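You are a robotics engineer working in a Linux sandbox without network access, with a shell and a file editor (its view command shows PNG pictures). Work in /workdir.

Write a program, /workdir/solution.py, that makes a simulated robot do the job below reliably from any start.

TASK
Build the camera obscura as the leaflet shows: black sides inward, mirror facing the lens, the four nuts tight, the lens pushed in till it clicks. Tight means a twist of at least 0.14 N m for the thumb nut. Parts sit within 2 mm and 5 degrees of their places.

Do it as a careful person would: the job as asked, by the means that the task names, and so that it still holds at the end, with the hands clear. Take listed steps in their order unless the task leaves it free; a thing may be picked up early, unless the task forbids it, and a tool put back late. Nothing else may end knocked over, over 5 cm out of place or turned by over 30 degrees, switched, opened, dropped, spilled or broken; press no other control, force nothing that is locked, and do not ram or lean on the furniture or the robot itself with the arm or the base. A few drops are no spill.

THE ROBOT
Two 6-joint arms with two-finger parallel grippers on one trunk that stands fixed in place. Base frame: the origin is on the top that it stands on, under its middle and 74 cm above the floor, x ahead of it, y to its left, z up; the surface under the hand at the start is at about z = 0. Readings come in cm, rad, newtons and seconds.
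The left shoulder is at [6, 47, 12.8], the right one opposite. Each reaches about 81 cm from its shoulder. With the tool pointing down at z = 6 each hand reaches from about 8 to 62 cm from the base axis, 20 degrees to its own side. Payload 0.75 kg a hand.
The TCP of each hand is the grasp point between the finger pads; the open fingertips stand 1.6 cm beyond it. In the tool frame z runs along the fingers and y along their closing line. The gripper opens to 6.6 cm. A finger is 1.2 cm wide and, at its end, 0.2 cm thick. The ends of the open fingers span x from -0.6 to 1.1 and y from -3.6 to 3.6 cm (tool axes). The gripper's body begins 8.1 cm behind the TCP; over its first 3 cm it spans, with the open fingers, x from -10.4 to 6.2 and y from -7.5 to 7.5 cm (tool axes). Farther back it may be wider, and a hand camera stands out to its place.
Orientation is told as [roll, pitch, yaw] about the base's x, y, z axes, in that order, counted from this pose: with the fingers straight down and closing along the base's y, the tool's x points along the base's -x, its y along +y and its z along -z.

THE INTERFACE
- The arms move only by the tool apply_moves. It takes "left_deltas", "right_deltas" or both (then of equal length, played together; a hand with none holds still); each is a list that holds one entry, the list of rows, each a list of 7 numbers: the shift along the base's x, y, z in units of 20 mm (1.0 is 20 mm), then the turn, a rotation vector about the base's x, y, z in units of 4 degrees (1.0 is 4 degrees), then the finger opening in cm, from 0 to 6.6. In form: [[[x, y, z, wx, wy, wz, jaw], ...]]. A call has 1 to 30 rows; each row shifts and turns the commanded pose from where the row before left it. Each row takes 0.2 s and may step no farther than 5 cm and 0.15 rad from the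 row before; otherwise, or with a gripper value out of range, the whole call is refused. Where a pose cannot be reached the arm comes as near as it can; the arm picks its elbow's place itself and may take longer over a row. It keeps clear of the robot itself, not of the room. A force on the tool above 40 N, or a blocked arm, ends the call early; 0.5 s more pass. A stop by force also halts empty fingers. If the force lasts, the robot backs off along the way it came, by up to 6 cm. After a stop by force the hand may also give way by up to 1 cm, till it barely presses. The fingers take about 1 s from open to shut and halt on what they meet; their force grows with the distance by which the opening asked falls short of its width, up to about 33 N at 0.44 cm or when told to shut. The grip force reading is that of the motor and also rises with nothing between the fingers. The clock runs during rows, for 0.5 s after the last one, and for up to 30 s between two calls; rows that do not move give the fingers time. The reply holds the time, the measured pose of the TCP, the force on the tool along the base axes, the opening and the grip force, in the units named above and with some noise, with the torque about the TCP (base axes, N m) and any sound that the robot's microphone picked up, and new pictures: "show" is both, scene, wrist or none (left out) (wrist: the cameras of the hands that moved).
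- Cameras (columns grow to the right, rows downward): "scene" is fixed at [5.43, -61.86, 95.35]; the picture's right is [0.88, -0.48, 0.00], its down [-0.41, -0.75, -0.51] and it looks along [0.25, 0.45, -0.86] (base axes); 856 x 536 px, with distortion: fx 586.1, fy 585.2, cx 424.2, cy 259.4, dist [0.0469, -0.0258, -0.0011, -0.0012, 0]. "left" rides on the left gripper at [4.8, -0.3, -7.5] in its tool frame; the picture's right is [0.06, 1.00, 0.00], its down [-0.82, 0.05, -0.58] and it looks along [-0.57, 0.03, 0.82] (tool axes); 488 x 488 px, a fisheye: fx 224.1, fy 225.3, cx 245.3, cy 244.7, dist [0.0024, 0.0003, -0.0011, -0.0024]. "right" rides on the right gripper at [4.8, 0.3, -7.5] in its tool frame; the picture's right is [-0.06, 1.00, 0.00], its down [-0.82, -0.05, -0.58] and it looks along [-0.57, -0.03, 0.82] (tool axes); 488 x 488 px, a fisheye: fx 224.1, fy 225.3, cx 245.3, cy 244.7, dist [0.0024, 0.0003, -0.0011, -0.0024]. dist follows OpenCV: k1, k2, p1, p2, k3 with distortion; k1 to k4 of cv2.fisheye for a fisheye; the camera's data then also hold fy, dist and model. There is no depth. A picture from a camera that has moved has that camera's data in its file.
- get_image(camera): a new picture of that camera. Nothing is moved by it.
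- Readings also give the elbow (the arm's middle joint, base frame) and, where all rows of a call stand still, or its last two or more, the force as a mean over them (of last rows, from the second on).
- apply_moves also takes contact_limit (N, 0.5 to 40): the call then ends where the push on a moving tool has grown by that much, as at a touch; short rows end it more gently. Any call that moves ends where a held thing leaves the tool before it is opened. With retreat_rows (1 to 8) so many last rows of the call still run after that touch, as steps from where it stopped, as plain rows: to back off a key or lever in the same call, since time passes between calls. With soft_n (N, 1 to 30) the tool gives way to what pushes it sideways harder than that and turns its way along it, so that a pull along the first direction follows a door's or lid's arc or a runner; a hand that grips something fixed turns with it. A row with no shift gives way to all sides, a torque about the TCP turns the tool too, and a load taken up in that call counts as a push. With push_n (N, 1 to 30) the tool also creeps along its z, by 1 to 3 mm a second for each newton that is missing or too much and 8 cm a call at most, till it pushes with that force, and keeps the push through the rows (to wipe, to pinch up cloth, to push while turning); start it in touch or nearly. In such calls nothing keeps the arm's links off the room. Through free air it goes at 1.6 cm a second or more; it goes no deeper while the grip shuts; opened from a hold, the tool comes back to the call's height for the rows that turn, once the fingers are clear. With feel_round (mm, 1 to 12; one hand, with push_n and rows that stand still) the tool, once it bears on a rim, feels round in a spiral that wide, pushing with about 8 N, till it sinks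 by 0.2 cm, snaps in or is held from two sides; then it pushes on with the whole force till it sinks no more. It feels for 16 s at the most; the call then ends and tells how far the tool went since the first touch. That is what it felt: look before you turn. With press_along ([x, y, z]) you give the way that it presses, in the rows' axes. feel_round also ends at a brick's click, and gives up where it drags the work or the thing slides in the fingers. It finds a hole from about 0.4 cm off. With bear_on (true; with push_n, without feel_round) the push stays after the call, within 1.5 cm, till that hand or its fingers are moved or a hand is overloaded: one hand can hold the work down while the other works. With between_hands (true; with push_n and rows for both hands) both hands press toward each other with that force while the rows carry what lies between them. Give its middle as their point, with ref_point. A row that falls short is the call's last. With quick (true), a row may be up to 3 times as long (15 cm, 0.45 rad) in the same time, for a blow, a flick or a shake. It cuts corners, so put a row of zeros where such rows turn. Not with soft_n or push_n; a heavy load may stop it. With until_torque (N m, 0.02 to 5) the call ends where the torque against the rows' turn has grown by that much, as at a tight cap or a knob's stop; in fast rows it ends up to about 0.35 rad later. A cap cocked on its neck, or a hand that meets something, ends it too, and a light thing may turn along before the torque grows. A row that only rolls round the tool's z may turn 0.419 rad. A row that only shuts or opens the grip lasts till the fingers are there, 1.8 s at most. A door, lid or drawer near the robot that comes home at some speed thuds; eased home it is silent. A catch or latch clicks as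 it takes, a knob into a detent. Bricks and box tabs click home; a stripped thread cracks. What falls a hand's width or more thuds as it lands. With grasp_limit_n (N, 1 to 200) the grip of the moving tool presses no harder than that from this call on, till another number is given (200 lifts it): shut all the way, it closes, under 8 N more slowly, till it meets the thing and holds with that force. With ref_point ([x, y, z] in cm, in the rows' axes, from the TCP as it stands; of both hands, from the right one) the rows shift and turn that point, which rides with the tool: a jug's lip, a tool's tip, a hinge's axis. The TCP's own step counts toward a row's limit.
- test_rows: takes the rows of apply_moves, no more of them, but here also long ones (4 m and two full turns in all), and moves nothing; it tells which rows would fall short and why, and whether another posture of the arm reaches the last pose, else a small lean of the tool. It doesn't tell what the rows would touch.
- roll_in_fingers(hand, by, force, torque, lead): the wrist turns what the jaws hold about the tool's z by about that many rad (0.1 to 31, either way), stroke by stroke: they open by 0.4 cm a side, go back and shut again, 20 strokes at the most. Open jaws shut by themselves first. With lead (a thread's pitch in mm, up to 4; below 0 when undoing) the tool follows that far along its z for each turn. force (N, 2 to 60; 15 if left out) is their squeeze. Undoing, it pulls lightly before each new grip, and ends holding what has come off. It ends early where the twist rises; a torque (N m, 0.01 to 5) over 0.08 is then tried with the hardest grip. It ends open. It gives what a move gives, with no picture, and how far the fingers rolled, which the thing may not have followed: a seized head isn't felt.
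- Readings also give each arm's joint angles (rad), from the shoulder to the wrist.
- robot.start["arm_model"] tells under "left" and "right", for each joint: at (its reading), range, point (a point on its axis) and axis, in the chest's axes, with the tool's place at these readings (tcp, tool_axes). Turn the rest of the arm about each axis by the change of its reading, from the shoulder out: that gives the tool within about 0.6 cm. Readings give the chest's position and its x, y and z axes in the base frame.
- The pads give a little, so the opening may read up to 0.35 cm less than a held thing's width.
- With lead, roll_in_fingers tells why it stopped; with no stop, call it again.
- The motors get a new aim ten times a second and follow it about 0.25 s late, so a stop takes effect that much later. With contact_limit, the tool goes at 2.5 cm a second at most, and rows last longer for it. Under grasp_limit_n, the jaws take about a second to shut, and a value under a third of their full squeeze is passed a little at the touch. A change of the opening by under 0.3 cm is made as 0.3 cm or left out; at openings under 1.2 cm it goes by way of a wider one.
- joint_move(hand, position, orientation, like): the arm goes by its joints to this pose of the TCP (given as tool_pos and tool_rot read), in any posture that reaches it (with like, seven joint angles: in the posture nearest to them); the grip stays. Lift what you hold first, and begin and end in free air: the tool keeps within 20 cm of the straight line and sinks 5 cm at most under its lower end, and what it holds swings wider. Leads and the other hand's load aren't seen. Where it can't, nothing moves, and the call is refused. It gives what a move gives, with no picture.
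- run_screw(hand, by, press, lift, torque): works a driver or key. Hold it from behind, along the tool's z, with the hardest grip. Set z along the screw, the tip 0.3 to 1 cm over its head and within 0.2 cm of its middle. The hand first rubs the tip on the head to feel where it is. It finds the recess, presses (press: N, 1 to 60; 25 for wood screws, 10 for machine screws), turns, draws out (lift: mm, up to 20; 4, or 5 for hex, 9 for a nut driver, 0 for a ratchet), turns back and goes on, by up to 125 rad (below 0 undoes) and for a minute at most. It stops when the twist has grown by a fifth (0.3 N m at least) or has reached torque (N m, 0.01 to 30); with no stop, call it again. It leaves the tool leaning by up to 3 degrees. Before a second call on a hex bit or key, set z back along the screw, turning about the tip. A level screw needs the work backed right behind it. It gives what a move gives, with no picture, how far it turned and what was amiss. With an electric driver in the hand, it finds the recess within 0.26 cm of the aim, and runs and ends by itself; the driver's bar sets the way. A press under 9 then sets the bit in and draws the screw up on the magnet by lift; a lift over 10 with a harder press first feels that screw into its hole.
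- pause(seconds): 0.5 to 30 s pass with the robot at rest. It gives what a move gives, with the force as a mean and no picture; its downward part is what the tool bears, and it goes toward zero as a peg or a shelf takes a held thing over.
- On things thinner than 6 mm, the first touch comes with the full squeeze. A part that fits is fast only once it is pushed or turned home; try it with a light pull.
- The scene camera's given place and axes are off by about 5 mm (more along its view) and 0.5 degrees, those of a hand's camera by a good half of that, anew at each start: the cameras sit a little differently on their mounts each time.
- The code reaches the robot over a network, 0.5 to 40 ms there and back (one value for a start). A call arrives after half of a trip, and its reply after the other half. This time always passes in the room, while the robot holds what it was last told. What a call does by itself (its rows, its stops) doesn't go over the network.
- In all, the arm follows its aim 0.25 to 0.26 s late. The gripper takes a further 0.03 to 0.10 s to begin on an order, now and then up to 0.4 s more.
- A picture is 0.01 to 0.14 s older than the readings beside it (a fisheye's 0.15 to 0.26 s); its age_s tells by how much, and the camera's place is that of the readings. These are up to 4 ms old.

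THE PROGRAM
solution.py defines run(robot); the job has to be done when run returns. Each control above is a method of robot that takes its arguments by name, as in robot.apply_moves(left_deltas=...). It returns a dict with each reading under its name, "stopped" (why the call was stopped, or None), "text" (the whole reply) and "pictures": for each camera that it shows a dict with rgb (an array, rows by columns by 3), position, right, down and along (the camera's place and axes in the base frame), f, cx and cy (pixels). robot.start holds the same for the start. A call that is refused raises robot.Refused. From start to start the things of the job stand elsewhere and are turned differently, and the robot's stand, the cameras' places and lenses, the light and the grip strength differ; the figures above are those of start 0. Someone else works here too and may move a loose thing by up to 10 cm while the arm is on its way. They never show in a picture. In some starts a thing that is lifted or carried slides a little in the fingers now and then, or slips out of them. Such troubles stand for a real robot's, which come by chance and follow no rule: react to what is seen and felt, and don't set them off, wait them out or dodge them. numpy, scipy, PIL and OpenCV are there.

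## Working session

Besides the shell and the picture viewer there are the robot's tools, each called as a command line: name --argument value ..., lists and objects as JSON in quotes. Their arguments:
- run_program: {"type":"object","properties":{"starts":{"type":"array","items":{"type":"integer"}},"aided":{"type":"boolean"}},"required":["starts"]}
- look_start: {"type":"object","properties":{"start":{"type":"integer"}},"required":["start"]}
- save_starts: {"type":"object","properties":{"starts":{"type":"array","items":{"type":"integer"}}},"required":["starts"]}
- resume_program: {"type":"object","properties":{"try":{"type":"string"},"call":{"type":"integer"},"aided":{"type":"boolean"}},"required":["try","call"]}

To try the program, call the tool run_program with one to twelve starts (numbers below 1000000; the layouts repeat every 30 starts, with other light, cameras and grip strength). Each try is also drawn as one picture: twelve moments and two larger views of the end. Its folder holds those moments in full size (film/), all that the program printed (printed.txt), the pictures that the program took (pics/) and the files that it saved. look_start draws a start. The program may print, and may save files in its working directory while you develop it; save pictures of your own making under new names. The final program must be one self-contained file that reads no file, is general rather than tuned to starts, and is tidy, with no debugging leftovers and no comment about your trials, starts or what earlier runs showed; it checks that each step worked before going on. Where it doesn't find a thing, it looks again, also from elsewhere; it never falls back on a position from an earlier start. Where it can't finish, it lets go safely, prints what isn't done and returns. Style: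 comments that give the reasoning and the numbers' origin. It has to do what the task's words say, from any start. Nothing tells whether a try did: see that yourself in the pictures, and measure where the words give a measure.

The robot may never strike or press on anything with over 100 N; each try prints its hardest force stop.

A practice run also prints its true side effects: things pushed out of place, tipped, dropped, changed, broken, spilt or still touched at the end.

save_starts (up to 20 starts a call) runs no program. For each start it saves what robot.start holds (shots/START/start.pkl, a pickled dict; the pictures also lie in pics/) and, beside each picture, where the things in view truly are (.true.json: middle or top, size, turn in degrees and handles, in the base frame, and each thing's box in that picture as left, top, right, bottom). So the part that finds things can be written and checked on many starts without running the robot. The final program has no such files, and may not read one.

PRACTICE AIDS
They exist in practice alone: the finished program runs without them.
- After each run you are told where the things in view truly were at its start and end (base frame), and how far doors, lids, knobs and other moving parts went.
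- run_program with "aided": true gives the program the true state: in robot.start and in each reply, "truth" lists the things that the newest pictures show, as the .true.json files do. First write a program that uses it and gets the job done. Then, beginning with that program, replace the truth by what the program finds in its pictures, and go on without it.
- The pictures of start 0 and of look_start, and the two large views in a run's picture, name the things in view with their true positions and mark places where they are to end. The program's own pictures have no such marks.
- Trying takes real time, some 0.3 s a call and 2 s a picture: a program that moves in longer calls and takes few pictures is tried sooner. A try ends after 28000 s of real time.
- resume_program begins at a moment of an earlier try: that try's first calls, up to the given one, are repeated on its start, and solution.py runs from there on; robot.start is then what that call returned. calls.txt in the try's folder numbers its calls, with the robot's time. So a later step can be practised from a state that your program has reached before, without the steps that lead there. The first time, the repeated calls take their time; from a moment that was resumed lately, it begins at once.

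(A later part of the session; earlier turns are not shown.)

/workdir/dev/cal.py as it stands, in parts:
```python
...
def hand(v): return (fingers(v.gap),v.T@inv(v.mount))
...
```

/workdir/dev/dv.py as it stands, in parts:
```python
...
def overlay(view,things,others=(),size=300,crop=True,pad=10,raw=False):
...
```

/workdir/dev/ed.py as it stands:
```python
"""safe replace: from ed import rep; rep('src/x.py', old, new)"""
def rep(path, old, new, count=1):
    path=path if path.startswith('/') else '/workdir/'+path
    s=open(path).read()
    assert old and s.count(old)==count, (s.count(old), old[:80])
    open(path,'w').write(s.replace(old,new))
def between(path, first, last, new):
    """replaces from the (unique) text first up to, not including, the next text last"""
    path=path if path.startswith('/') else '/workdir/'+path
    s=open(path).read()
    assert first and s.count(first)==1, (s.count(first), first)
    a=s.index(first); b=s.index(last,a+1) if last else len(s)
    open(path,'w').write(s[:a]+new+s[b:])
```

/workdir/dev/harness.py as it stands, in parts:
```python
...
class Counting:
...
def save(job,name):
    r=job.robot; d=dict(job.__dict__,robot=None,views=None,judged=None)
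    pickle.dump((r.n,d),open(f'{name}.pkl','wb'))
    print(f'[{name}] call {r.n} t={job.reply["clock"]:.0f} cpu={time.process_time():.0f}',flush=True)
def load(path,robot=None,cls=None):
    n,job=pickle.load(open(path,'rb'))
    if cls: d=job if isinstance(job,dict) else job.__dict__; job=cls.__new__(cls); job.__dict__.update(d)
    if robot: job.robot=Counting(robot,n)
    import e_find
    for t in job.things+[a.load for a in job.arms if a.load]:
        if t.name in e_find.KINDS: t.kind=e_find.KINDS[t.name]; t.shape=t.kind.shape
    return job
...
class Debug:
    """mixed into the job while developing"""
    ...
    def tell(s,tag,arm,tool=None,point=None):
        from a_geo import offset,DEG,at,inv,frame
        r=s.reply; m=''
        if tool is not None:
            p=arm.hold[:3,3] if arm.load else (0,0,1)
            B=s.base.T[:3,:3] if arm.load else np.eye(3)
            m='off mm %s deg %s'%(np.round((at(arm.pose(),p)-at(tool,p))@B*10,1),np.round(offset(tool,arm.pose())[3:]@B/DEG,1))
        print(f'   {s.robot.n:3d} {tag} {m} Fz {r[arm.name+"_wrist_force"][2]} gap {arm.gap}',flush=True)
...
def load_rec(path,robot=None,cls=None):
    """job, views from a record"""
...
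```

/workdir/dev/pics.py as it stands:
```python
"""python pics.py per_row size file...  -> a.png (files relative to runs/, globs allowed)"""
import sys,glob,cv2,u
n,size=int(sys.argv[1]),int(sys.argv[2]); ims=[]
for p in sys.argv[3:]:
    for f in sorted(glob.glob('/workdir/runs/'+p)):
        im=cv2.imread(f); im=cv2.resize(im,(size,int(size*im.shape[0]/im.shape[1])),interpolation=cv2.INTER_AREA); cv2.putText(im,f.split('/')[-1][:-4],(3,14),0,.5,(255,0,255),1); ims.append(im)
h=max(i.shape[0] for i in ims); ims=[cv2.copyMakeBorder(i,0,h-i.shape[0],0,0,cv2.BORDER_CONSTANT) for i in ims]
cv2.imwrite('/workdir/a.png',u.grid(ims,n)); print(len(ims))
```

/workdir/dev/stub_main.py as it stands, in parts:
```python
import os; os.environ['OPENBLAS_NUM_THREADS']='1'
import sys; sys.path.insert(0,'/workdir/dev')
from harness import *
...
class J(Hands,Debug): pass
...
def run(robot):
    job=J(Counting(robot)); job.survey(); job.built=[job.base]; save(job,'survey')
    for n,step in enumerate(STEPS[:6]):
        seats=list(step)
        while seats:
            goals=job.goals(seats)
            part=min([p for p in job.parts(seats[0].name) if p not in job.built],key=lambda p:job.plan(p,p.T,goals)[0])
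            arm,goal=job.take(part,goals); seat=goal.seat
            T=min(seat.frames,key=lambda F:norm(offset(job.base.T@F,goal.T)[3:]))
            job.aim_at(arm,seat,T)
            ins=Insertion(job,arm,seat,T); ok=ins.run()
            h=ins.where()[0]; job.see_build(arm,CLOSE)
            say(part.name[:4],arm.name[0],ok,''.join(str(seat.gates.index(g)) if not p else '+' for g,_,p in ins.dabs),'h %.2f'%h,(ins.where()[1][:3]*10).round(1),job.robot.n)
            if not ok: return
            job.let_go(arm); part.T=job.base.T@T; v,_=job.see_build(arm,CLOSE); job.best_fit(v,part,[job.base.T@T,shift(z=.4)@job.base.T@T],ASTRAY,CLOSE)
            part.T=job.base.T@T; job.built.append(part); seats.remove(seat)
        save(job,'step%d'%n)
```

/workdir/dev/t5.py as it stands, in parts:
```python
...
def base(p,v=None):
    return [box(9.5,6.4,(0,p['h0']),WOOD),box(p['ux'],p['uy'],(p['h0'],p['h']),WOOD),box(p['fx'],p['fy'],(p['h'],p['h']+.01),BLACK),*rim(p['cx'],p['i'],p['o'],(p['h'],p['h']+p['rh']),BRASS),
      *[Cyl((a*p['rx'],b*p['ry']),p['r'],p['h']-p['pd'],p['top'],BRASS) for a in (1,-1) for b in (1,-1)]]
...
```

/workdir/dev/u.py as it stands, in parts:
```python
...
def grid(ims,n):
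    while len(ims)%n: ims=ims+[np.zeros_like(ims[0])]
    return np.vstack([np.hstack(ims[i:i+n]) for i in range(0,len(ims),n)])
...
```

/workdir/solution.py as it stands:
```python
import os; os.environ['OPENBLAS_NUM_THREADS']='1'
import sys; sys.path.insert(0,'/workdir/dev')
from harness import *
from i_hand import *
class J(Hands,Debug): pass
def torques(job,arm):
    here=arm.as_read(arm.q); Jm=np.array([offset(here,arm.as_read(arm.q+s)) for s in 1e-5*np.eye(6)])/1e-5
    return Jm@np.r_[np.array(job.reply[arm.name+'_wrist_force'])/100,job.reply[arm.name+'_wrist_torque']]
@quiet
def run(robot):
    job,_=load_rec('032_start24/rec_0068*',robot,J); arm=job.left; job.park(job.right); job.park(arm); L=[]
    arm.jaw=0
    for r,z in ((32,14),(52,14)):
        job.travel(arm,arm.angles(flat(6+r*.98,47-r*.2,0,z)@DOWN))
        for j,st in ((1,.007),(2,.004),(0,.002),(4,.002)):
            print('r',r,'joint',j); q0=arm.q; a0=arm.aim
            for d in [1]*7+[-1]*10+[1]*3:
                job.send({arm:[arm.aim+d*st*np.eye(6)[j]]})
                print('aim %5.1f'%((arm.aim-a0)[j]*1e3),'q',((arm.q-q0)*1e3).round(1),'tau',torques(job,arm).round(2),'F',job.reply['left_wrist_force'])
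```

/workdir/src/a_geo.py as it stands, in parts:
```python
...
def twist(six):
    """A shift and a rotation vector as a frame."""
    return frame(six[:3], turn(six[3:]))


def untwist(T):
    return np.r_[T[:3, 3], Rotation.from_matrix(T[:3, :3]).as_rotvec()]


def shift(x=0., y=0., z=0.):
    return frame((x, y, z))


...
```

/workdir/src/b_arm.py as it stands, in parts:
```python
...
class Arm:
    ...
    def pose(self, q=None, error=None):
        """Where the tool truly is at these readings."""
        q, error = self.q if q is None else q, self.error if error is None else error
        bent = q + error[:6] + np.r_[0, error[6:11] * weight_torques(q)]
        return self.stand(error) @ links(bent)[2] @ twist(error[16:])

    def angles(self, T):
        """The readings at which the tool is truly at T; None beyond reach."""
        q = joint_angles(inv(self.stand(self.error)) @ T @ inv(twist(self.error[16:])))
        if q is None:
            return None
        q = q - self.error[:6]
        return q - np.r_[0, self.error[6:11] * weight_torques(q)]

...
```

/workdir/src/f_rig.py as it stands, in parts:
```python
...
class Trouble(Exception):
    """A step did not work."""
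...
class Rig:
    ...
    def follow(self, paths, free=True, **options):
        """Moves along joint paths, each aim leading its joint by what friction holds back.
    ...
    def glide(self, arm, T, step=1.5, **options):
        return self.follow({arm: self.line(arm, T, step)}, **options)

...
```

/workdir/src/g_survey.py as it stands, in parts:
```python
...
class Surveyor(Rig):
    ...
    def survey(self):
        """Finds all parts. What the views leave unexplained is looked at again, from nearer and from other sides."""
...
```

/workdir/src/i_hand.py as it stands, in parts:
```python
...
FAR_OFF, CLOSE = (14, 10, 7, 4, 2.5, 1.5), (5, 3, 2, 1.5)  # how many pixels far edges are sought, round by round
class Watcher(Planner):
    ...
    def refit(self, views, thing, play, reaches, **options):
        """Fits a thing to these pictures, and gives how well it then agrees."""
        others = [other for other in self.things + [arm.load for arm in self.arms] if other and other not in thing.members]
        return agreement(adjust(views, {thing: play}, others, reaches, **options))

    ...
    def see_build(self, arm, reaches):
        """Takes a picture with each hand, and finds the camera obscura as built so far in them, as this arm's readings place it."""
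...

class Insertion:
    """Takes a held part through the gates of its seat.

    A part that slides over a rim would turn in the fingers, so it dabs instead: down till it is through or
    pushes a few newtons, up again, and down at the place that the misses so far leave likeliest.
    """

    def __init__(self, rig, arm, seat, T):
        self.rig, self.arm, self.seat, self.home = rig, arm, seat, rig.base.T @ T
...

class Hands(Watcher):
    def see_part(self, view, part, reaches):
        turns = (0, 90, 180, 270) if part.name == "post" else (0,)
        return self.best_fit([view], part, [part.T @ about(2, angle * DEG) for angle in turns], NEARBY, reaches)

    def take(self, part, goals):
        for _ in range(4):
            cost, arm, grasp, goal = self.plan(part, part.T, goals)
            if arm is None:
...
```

```bash
cd /workdir
python - <<'E'
import sys; sys.path.insert(0,'dev')
from ed import *
between('src/i_hand.py','class Insertion:','class Hands(','''SHOULDER = np.eye(6)[1]
PRESS = .018  # with its aim this far past a touch, the soft shoulder presses with 3 to 5 N


class Insertion:
    """Takes a held part through the gates of its seat.

    A part that slides over a rim would turn in the fingers, so it dabs instead: down, by the shoulder alone,
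    and if it then stands on the rim, up again and down at the place that the misses so far leave likeliest.
    """

    def __init__(self, rig, arm, seat, T):
        self.rig, self.arm, self.seat, self.T, self.pose = rig, arm, seat, T, seat.gates[0].pose
        # Guesses at where the seat truly is. The pictures leave about 0.7 mm and 0.4 degrees of doubt, now and then much more.
        self.guesses = np.repeat([.07, .4 * DEG], 3) * np.random.default_rng(0).standard_t(4, (800, 6))
        self.dabs = []

    def way(self, height):
        return self.rig.base.T @ shift(*self.seat.out * height) @ self.T

    def tool(self, height, aside):
        return self.way(height) @ twist(aside) @ self.pose @ inv(self.arm.hold)

    def where(self, q=None):
        """The part's height, and how far it lies off its way."""
        T = self.arm.pose(q) @ self.arm.hold @ inv(self.pose)
        height = ((inv(self.rig.base.T) @ T)[:3, 3] - self.T[:3, 3]) @ self.seat.out
        return height, untwist(inv(self.way(height)) @ T)

    def lowered(self, q, height):
        """That posture with the shoulder turned till the part is at this height."""
        now, lower = self.where(q)[0], self.where(q + .01 * SHOULDER)[0]
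        return q + .01 * SHOULDER * (height - now) / (lower - now)

    def likeliest(self, gate):
        """The shift and turn that has the best chance at this gate. What other gates told counts less."""
        belief = np.ones(len(self.guesses))
        for other, landed, passed in self.dabs:
            hit = 1 / (1 + np.abs((self.guesses - landed) @ other.measure.T).max(1) ** 6)
            belief *= (.05 + hit if passed else 1 - .85 * hit) ** (1 if other is gate else .5)
        places = self.guesses @ gate.measure.T
        chance = np.exp(-.5 * np.square(places[:, None] - places).sum(2)) @ belief
        near = belief * np.exp(-.5 * np.square(places - places[chance.argmax()]).sum(1))
        return near @ self.guesses / near.sum() * bool(self.dabs)

    def slide(self, end, aside):
        """Goes straight in to about that height, letting the seat guide the hand. False at a jam."""
        aim = height = self.where()[0]
        while aim > end + .2 and height < aim + 1:
            aim = max(end, aim - 1.5)
            self.rig.glide(self.arm, self.tool(aim, aside), .5, free=False)
            height = self.where()[0]
            self.rig.tell("   slide %.2f h %.2f" % (aim, height), self.arm, self.tool(height, aside))  # dev
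        return height < aim + 1

    def hover(self, gate, rim, aside):
        """Brings the part just over the rim. Gives where the shoulder would put it down from there."""
        q = self.arm.angles(self.tool(rim, aside))
        for _ in range(4):
            if q is None:
                raise Trouble("the seat is out of reach")
            self.rig.follow({self.arm: np.array([self.lowered(q, rim + .35)])})
            height, off = self.where()[0], self.where(self.lowered(self.arm.q, rim))[1]
            self.rig.tell("   hover h %.2f %s" % (height, (gate.measure @ (off - aside)).round(1)), self.arm)  # dev
            if height > rim + .12 and np.abs(gate.measure @ (off - aside)).max() < .5:
                break
        return off

    def press(self, height, past=PRESS):
        """Lowers the part by the shoulder to that height and a little past it. Gives the height reached."""
        self.rig.follow({self.arm: np.linspace(self.arm.q, self.lowered(self.arm.q, height) + past * SHOULDER, 3)[1:]}, free=False)
        return self.where()[0]

    def run(self):
        """True once the part is home."""
        gates, rims, height = self.seat.gates, {}, self.where()[0]
        for _ in range(30):
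            gate = next((gate for gate in gates if height > rims.get(gate, gate.level) - .22), None)
            if gate is None:
                break
            self.pose, aside, rim = gate.pose, self.likeliest(gate), rims.get(gate, gate.level)
            if height > rim + 2:
                if not self.slide(rim + .8, aside):
                    return False
                self.rig.see_build(self.arm, CLOSE)
            over = self.hover(gate, rim, aside)
            height = self.press(rim)
            landed = self.where(self.lowered(self.arm.q, rim))[1]
            print("  gate %.1f dab h %.2f want" % (gate.level, height), (gate.measure @ aside).round(1), "over", (gate.measure @ over).round(1), "landed", (gate.measure @ landed).round(1), self.rig.reply[self.arm.name + "_wrist_force"])  # dev
            stop = min(gates, key=lambda gate: abs(height - gate.level))
            if height < rim - .22:
                self.dabs.append((gate, landed, True))
            elif abs(height - stop.level) > .35:  # it has slid in the fingers, or something else is in the way
                return False
            else:
                self.dabs.append((stop, landed, False))
                rims[stop] = max(height, rims.get(stop, 0))
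        else:
            return False
        self.pose = EYE
        return self.slide(.3, self.likeliest(gates[-1])) and self.press(0, 1.5 * PRESS) < .25


''')
E
cp dev/stub_main.py solution.py
python - <<'E'
import sys; sys.path.insert(0,'/workdir/dev')
from ed import *
rep('solution.py',"""    job=J(Counting(robot)); job.survey(); job.built=[job.base]; save(job,'survey')
""","""    job=load('/workdir/runs/032_start24/survey.pkl',robot,J)
""")
E
cd src; python -c "import i_hand"
```

```text
(no output)
```

resume_program --try "032_start24" --call 30

```text
start 24: the program ran to its end; ended at 340 s after 188 calls; force stops 0; side effects: obscura post1 is still touched; picture: runs/035_start24/film.png
truly, at the start (base frame, cm): camera base middle [17.8, -8.7, 5.5], turned -102.0 degrees; mirror block middle [27.6, -45.2, 3.1], turned -94.0 degrees; grooved post middle [26.8, 5.2, 4.0], turned 148.0 degrees; grooved post middle [36.1, -16.0, 4.0], turned 80.0 degrees; grooved post middle [13.9, 19.2, 4.0], turned -11.0 degrees; grooved post middle [35.9, 9.7, 4.0], turned -45.0 degrees; side panel middle [7.9, 9.7, 4.6], turned -60.0 degrees; side panel middle [18.5, 13.3, 4.6], turned -90.0 degrees; end panel middle [26.6, 17.8, 4.6], turned -88.0 degrees; lens board middle [6.7, 29.8, 4.6], turned -56.0 degrees; top plate middle [21.8, -31.9, 1.4], turned -165.0 degrees; frosted screen middle [-4.3, -29.0, 0.7], turned -68.0 degrees; viewing hood middle [22.8, -59.9, 2.8], turned -81.0 degrees; thumb nut middle [37.3, -22.9, 0.6], turned 71.0 degrees; thumb nut middle [-1.7, -21.6, 0.6], turned 85.0 degrees; thumb nut middle [30.9, -19.6, 0.6], turned -100.0 degrees
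truly, at the end (base frame, cm): camera base middle [17.9, -8.7, 5.5], turned -102.0 degrees; mirror block middle [17.5, -10.7, 4.9], turned -102.0 degrees; grooved post middle [26.8, 5.2, 4.0], turned 148.0 degrees; grooved post middle [20.6, -16.7, 5.8], turned 77.0 degrees; grooved post middle [13.9, 19.2, 4.0], turned -11.0 degrees; grooved post middle [35.9, 9.7, 4.0], turned -45.0 degrees; side panel middle [7.9, 9.7, 4.6], turned -60.0 degrees; side panel middle [18.5, 13.3, 4.6], turned -90.0 degrees; end panel middle [26.6, 17.8, 4.6], turned -88.0 degrees; lens board middle [6.7, 29.8, 4.6], turned -56.0 degrees; top plate middle [21.8, -31.9, 1.4], turned -165.0 degrees; frosted screen middle [-4.3, -29.0, 0.7], turned -68.0 degrees; viewing hood middle [22.8, -59.9, 2.8], turned -81.0 degrees; thumb nut middle [3.1, -9.7, 0.6], turned 68.0 degrees; thumb nut middle [37.3, -22.9, 0.6], turned 71.0 degrees; thumb nut middle [-1.7, -21.6, 0.6], turned 85.0 degrees
mirr r True 0+ h -0.15 [0.4 0.3 0. ] 58
post r False ++2222222222222222222222222222 h 0.28 [-1.6 -0.5 -0. ] 218
```

```bash
cd /workdir; sed 's/  */ /g; s/\[ /[/g' runs/035_start24/log.txt | cut -c1-135 | sed -n '7,110p'; cd dev; python pics.py 2 700 '035_start24/pics/2[0-9][0-9]_*.png'
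```

```text
 46 build 0.69 mm [0. 0.2 0.3] deg [0. 0. 0.]
 47 hover h 0.59 [-1.7 -0.1 -0.1] Fz 2.9 gap 5.28
 48 hover h 0.67 [2.3 2.2 -0.1] Fz -6.0 gap 5.28
 49 hover h 0.74 [0.7 0.4 0.1] Fz -2.6 gap 5.28
 50 hover h 0.75 [-0.1 0.4 -0. ] Fz -1.7 gap 5.28
 gate 0.4 dab h 0.37 want [0. 0. 0.] over [-0.1 0.4 -0. ] landed [-1. 0.6 -0.1] [-2.5, -6.0, 13.5]
 52 hover h 0.67 [-1.5 2.4 -0.1] Fz -5.4 gap 5.28
 53 hover h 0.76 [-0.7 -0.7 -0. ] Fz -3.6 gap 5.28
 54 hover h 0.76 [0.2 -1. 0.1] Fz -3.2 gap 5.28
 55 hover h 0.77 [0.2 0.5 -0.1] Fz 0.1 gap 5.28
 gate 0.4 dab h -0.10 want [0.4 -0.3 0. ] over [0.6 0.2 -0.1] landed [-0.8 0.5 -0. ] [-1.8, -7.2, 6.3]
 58 build 0.68 mm [-0.2 -0.2 -0.3] deg [0. 0. -0.1]
mirr r True 0+ h -0.15 [0.4 0.3 0. ] 58
 61 build 0.74 mm [0.5 0. 0.2] deg [-0. -0. 0.]
 61 mirror 0.72 0.59 mm [0.8 -0.7 -0.5] deg [-1. -0.5 0. ]
[step0] call 61 t=200 cpu=3
 63 post 0.71 0.63 0.53 0.62 mm [-0.7 -0. -0.2] deg [-0. 0. 0.2]
 take post right cost 0.0 lean 0
 65 post 0.73 0.61 0.54 0.65 mm [-0.1 0.2 -0.2] deg [-0. 0. 0.1]
 67 at grasp off mm [-0.2 -0.8 -0.5] deg [0.1 -0.1 -0.2] Fz 0.0 gap 3.99
 68 shut off mm [0.6 0.1 -0.7] deg [-0.1 0.1 -0.1] Fz -0.4 gap 2.13
 74 build 0.68 mm [0.8 0.2 -0.2] deg [-0. -0. -0.]
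 76 build 0.67 mm [-0.5 0.1 -0. ] deg [-0. -0. 0.]
 77 hover h 10.39 [0.7 -0.5] Fz 2.9 gap 2.13
 78 hover h 10.16 [-0.1 -0.3] Fz 2.8 gap 2.13
 gate 9.6 dab h 9.03 want [0. 0.] over [-0.1 -0.3] landed [-0. -0.1] [-0.7, -2.0, 2.1]
 80 hover h 9.22 [0.3 -0.2] Fz 1.2 gap 2.13
 gate 8.9 dab h 8.37 want [-0. -0.1] over [0.3 -0.3] landed [0.1 -0.8] [-0.4, -1.6, 1.9]
 82 slide 6.87 h 6.62 off mm [1. -0. 0.1] deg [-0. -0.1 0.1] Fz 2.2 gap 2.13
 83 slide 5.37 h 5.24 off mm [0.8 -0.1 0.1] deg [-0. 0.2 0.1] Fz 3.4 gap 2.13
 84 slide 3.87 h 3.75 off mm [0.6 -0.7 0.1] deg [-0.1 0.4 0.2] Fz 3.5 gap 2.13
 85 slide 2.37 h 2.37 off mm [0.5 -0.2 0.1] deg [0.1 0.4 0.2] Fz 3.4 gap 2.13
 86 slide 1.20 h 1.22 off mm [0.4 -0.8 0.1] deg [-0.1 0.4 0.2] Fz 5.3 gap 2.13
 87 build 0.65 mm [-0.4 0.6 -0.9] deg [0. -0. -0.2]
 88 hover h 0.67 [-2.1 0.1] Fz 5.1 gap 2.13
 89 hover h 0.65 [-2.9 -0.1] Fz -2.0 gap 2.13
 90 hover h 0.77 [-2.6 -0.8] Fz -3.6 gap 2.13
 91 hover h 0.78 [-2.4 -0.8] Fz 2.7 gap 2.13
 gate 0.4 dab h 0.39 want [-0. -0.5] over [-2.4 -1.3] landed [-1.5 -1.4] [-3.6, -9.5, 12.6]
 93 hover h 0.59 [-1.4 -0.2] Fz -2.0 gap 2.13
 94 hover h 0.73 [-1.8 -0.7] Fz -6.0 gap 2.13
 95 hover h 0.73 [-1.8 -0.7] Fz -0.4 gap 2.13
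 96 hover h 0.73 [-1.5 -0.9] Fz -1.9 gap 2.13
 gate 0.4 dab h 0.41 want [0.4 -0.4] over [-1.1 -1.3] landed [0.8 -1.1] [-3.6, -11.4, 11.9]
 98 hover h 0.61 [-0.4 -1.1] Fz -8.0 gap 2.13
 99 hover h 1.02 [-0.1 -0.5] Fz -0.6 gap 2.13
 100 hover h 0.99 [0.3 -1.4] Fz 5.7 gap 2.13
 101 hover h 0.85 [1. -1.5] Fz 3.1 gap 2.13
 gate 0.4 dab h 0.41 want [-0.2 0.2] over [0.8 -1.3] landed [3.3 -0.6] [-2.0, -9.7, 16.2]
 103 hover h 0.44 [3. -2.5] Fz -8.4 gap 2.13
 104 hover h 0.76 [2.4 -1.8] Fz -4.2 gap 2.13
 105 hover h 0.77 [2.4 -1.6] Fz 0.5 gap 2.13
 106 hover h 0.76 [2.5 -1.7] Fz -2.8 gap 2.13
 gate 0.4 dab h 0.40 want [-0.2 0.2] over [2.3 -1.5] landed [2.1 -0.8] [0.8, -6.1, 9.2]
 108 hover h 0.95 [-3.2 -0.2] Fz -6.3 gap 2.13
 109 hover h 0.99 [0.3 0.7] Fz 2.1 gap 2.13
 110 hover h 0.83 [-0.2 0.4] Fz 4.1 gap 2.13
 gate 0.4 dab h 0.41 want [-0.4 0.2] over [-0.6 0.6] landed [0.7 0.5] [-0.2, -5.7, 16.6]
 112 hover h 0.71 [1.4 1. ] Fz -3.1 gap 2.13
 113 hover h 0.72 [1.1 1.4] Fz -1.8 gap 2.13
 114 hover h 0.72 [1. 0.5] Fz -3.3 gap 2.13
 115 hover h 0.74 [-0.7 0.6] Fz -4.2 gap 2.13
 gate 0.4 dab h 0.39 want [-1. 0.2] over [-1.7 0.8] landed [-1.1 0.8] [1.2, -6.9, 12.7]
 117 hover h 0.61 [-1.5 2.6] Fz -4.1 gap 2.13
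 118 hover h 0.70 [-0.2 2.3] Fz -6.2 gap 2.13
 119 hover h 0.78 [-1.6 2.6] Fz -0.6 gap 2.13
 120 hover h 0.78 [-1.5 2.4] Fz 2.1 gap 2.13
 gate 0.4 dab h 0.38 want [-0.3 -1.5] over [-1.8 0.9] landed [0.5 1. ] [-2.8, -6.8, 11.2]
 122 hover h 0.65 [0. -0.6] Fz -5.7 gap 2.13
 123 hover h 0.85 [0.4 -0.6] Fz -2.0 gap 2.13
 124 hover h 0.80 [0.2 -0.1] Fz -1.3 gap 2.13
 gate 0.4 dab h 0.35 want [-0.3 -1.5] over [-0.1 -1.7] landed [0.9 -0.5] [-4.2, -8.6, 10.3]
 126 hover h 0.70 [-1. 1.7] Fz -4.0 gap 2.13
 127 hover h 0.92 [-0.5 2. ] Fz -0.2 gap 2.13
 128 hover h 0.90 [-0.3 1.1] Fz -2.0 gap 2.13
 129 hover h 0.86 [0.2 0.5] Fz 2.1 gap 2.13
 gate 0.4 dab h 0.36 want [-0.4 -1.8] over [-0.2 -1.4] landed [0.6 -0.7] [-2.2, -7.0, 10.9]
 131 hover h 0.64 [0.1 0.2] Fz -2.5 gap 2.13
 gate 0.4 dab h 0.37 want [-0.4 -2.2] over [-0.3 -2. ] landed [0.9 -1.9] [-2.8, -6.8, 13.3]
 133 hover h 0.52 [1.8 -0.4] Fz -1.0 gap 2.13
 134 hover h 0.88 [-0.3 -0.1] Fz -2.1 gap 2.13
 gate 0.4 dab h 0.36 want [-1.4 -0.5] over [-1.7 -0.6] landed [-0.6 0.4] [-1.3, -4.4, 13.5]
 136 hover h 0.68 [1. 0.3] Fz -7.1 gap 2.13
 137 hover h 0.81 [-0.2 0.8] Fz -1.5 gap 2.13
 138 hover h 0.79 [0. 0.5] Fz 2.5 gap 2.13
 gate 0.4 dab h 0.33 want [-0.8 -2.3] over [-0.8 -1.8] landed [0. -2.5] [-2.4, -4.4, 12.8]
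 140 hover h 0.89 [-0.7 -1.2] Fz -1.0 gap 2.13
 141 hover h 0.82 [-0.3 -0.9] Fz 0.8 gap 2.13
 142 hover h 0.66 [2.4 -1. ] Fz -1.1 gap 2.13
 143 hover h 0.83 [0.3 0.6] Fz -1.8 gap 2.13
 gate 0.4 dab h 0.33 want [-1.9 -0.3] over [-1.6 0.3] landed [0.2 -0.2] [0.1, -1.5, 14.8]
 145 hover h 0.50 [0.4 -0.5] Fz -2.1 gap 2.13
 146 hover h 0.73 [0.8 -1.9] Fz -5.6 gap 2.13
 147 hover h 0.75 [1.7 -1.3] Fz -2.0 gap 2.13
 148 hover h 0.86 [-2. 0.5] Fz -4.1 gap 2.13
 gate 0.4 dab h 0.34 want [-2. -0.] over [-4. 0.4] landed [0.1 0.7] [-0.4, -2.9, 14.8]
 150 hover h 0.59 [0.9 0.2] Fz -0.3 gap 2.13
 151 hover h 0.81 [0.5 -0.4] Fz -5.4 gap 2.13
 152 hover h 0.75 [-0.2 -0.7] Fz 1.5 gap 2.13
 153 hover h 0.75 [0.3 -0.5] Fz -3.0 gap 2.13
 gate 0.4 dab h 0.33 want [-2. -0.3] over [-1.7 -0.7] landed [-0.7 -0.6] [-1.6, -4.9, 7.4]
 155 hover h 0.93 [0.7 -1.3] Fz -4.2 gap 2.13
 156 hover h 0.73 [0.4 -0.2] Fz 3.4 gap 2.13
 gate 0.4 dab h 0.34 want [-2.3 0.4] over [-1.9 0.1] landed [-0.3 -0.1] [-1.8, -4.3, 10.7]
2
```

View /workdir/a.png

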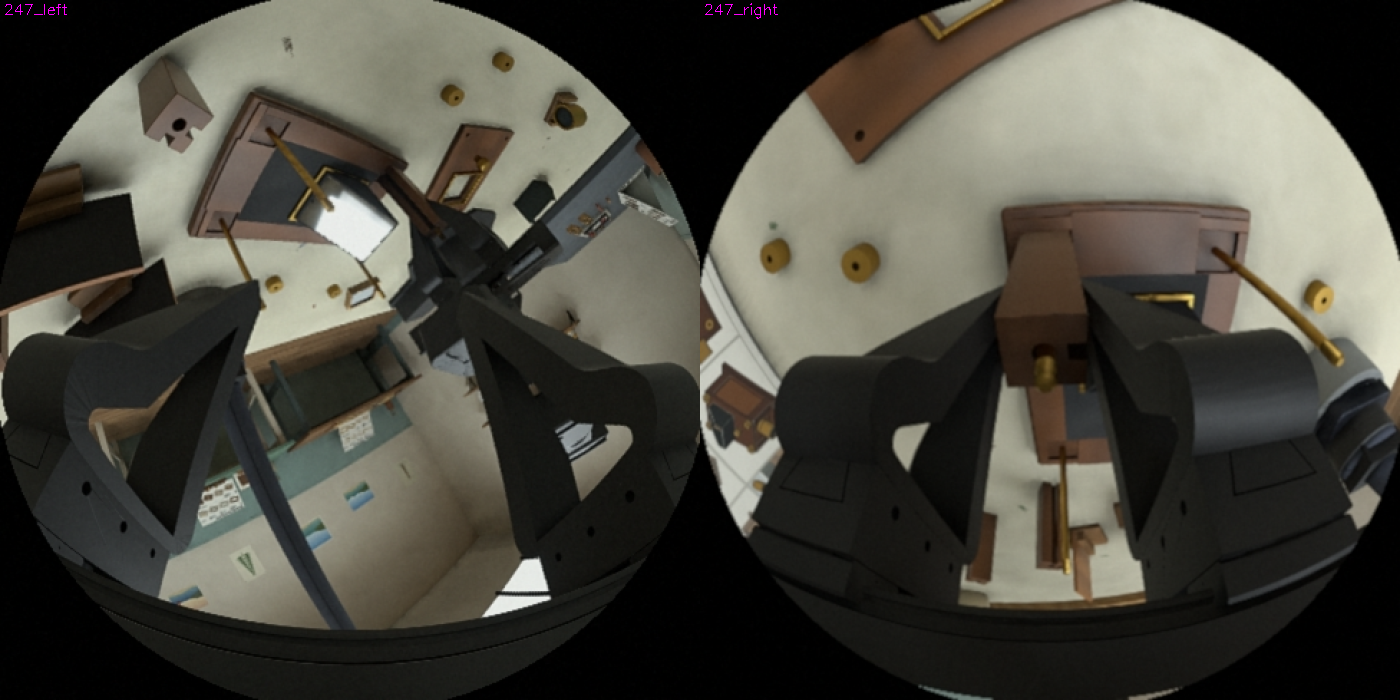

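```bash
cd /workdir/dev; cat > t30.py <<'E'
from harness import *
from i_hand import *
import dv,u
class J(Hands,Debug): pass
ims=[]
for f in sorted(glob.glob('/workdir/runs/03[25]_start24/rec_*')):
    job,views=load_rec(f.split('runs/')[1],None,J)
    v=views[0]; arm=v.arm
    if not arm.load or 'shut' in f: continue
    part=arm.load; part.T=arm.pose(v.q)@arm.hold; T0=part.T; part.pivot=inv(arm.hold)
    fit=job.refit([v],part,np.array([.1,.1,.1,.02,.02,.03]),(4,3,2,1.5))
    e=untwist(inv(T0)@part.T)
    print(f[14:17],f[-19:-4],arm.name[0],part.name[:4],'%.2f'%fit,(e[:3]*10).round(1),(e[3:]/DEG).round(1))
    if 'lifted' in f: ims.append(dv.overlay(v,[part],job.things,size=390))
u.save('/workdir/a.png',u.grid(ims,4))
E
python t30.py
```

```text
032 rec_0041_lifted r mirr 0.82 [-0.5  0.4  0.2] [ 0.3 -0.1 -0. ]
032 /rec_0044_build r mirr 0.41 [0.1 0.1 0.7] [-0.1 -0.5  0.2]
032 /rec_0046_build r mirr 0.59 [-0.3  0.4  0.4] [ 0.2 -0.3 -0.3]
032 /rec_0065_build r mirr 0.50 [0.  0.2 0.2] [ 0.2 -1.2 -0.1]
032 rec_0078_lifted r post 0.69 [ 0.  -0.3  0.3] [ 0.   0.2 -0.3]
032 /rec_0081_build r post 0.65 [-0.2  0.1  0.4] [ 0.2  0.3 -0.3]
032 /rec_0085_build r post 0.64 [-0.1  0.   0.4] [ 0.2  0.2 -0.3]
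032 /rec_0113_build r post 0.41 [-0.3  1.   0.7] [ 1.   0.5 -0.2]
032 rec_0129_lifted l post 0.85 [-0.   0.6  0.4] [0.7 0.1 0.2]
032 /rec_0132_build l post 0.79 [-0.1  0.6  0.5] [ 0.7  0.1 -0.3]
032 /rec_0135_build l post 0.78 [-0.   0.6  0.4] [ 0.7  0.1 -0.2]
032 /rec_0178_build l post 0.66 [-0.5  0.   0.4] [ 0.1  0.6 -0.3]
032 rec_0196_lifted l post 0.81 [-0.6  0.3  0.3] [-0.   0.4 -0.2]
032 /rec_0200_build l post 0.84 [-0.5  0.   0.3] [-0.4  0.3 -0.4]
032 /rec_0204_build l post 0.83 [-0.3  0.   0.2] [-0.4  0.2 -0.6]
032 /rec_0238_build l post 0.72 [ 1.6 -1.8  0.8] [-1.9 -1.6 -0. ]
032 rec_0251_lifted l post 0.89 [-0.   0.4  0.1] [ 0.2 -0.1  0.2]
032 /rec_0255_build l post 0.86 [0.  0.4 0.1] [ 0.2 -0.1  0.1]
032 /rec_0259_build l post 0.87 [-0.   0.5  0.1] [ 0.3 -0.   0.1]
032 /rec_0405_build l post 0.79 [-0.3  0.9  1.2] [0.7 0.3 0. ]
035 rec_0041_lifted r mirr 0.81 [-0.2  0.4  0.7] [ 0.4 -0.2  0.1]
035 /rec_0044_build r mirr 0.45 [0.  0.4 0.9] [ 0.3 -0.3  0.1]
035 /rec_0046_build r mirr 0.55 [-0.   0.4  0.9] [ 0.3 -0.3 -0.2]
035 /rec_0058_build r mirr 0.57 [-0.3  0.3  0.6] [ 0.1  0.3 -0. ]
035 rec_0071_lifted r post 0.70 [0.3 0.6 0.4] [ 0.9  0.1 -0. ]
035 /rec_0074_build r post 0.65 [0.  0.7 0.6] [ 0.9  0.2 -0.4]
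035 /rec_0076_build r post 0.62 [0.2 0.6 0.6] [ 0.8  0.1 -0.4]
035 /rec_0087_build r post 0.44 [-3.   0.4  1.2] [ 0.6  2.2 -0. ]
035 /rec_0218_build r post 0.41 [-0.8  0.6  1.9] [ 0.5  0.7 -0.4]
```

View /workdir/a.png

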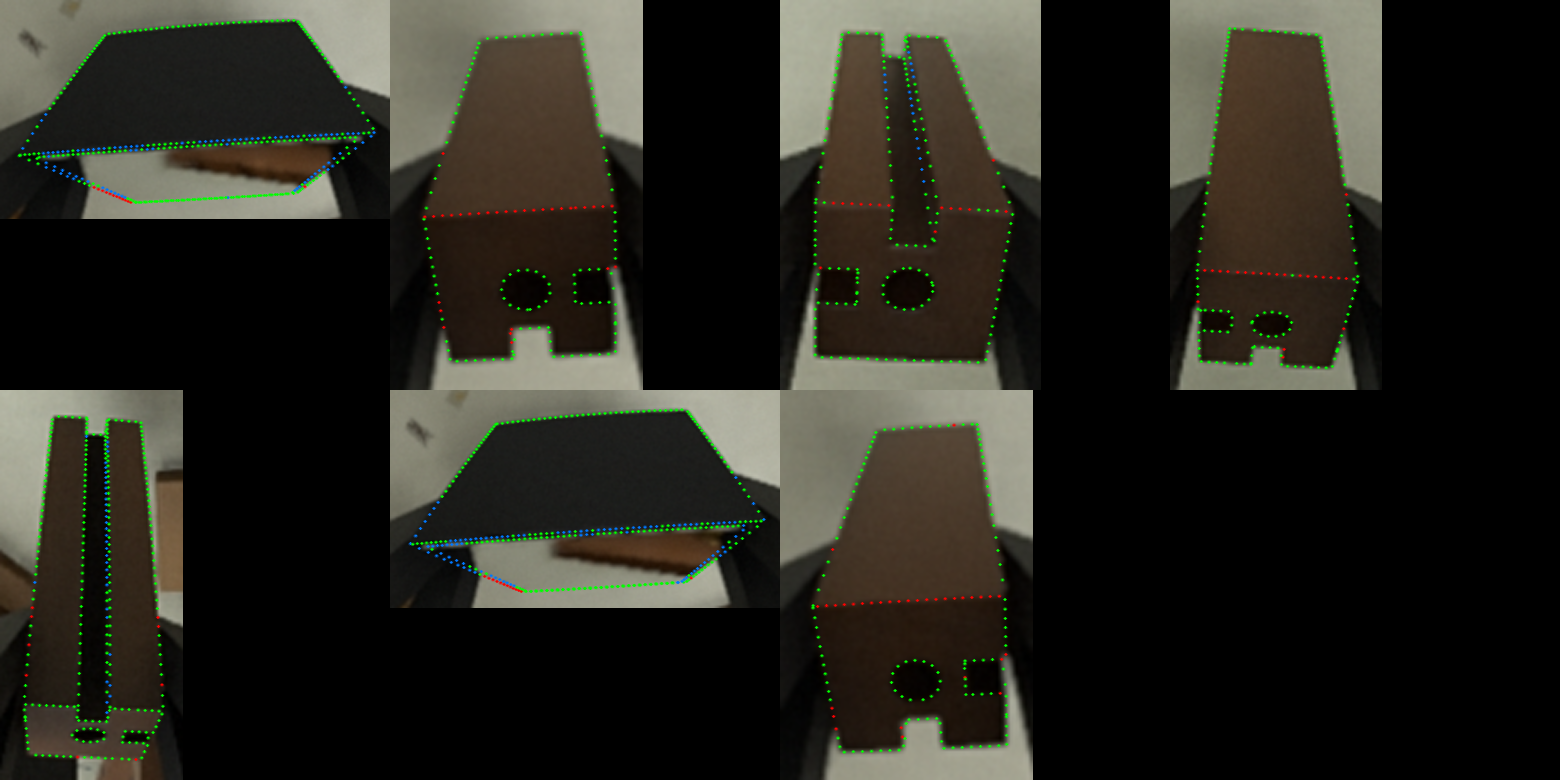

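```bash
cd /workdir; wc -l src/*.py
```

```text
   78 src/a_geo.py
  104 src/b_arm.py
  241 src/c_shapes.py
  211 src/d_vision.py
  235 src/e_find.py
  242 src/f_rig.py
   85 src/g_survey.py
  141 src/h_plan.py
  246 src/i_hand.py
 1583 total
```

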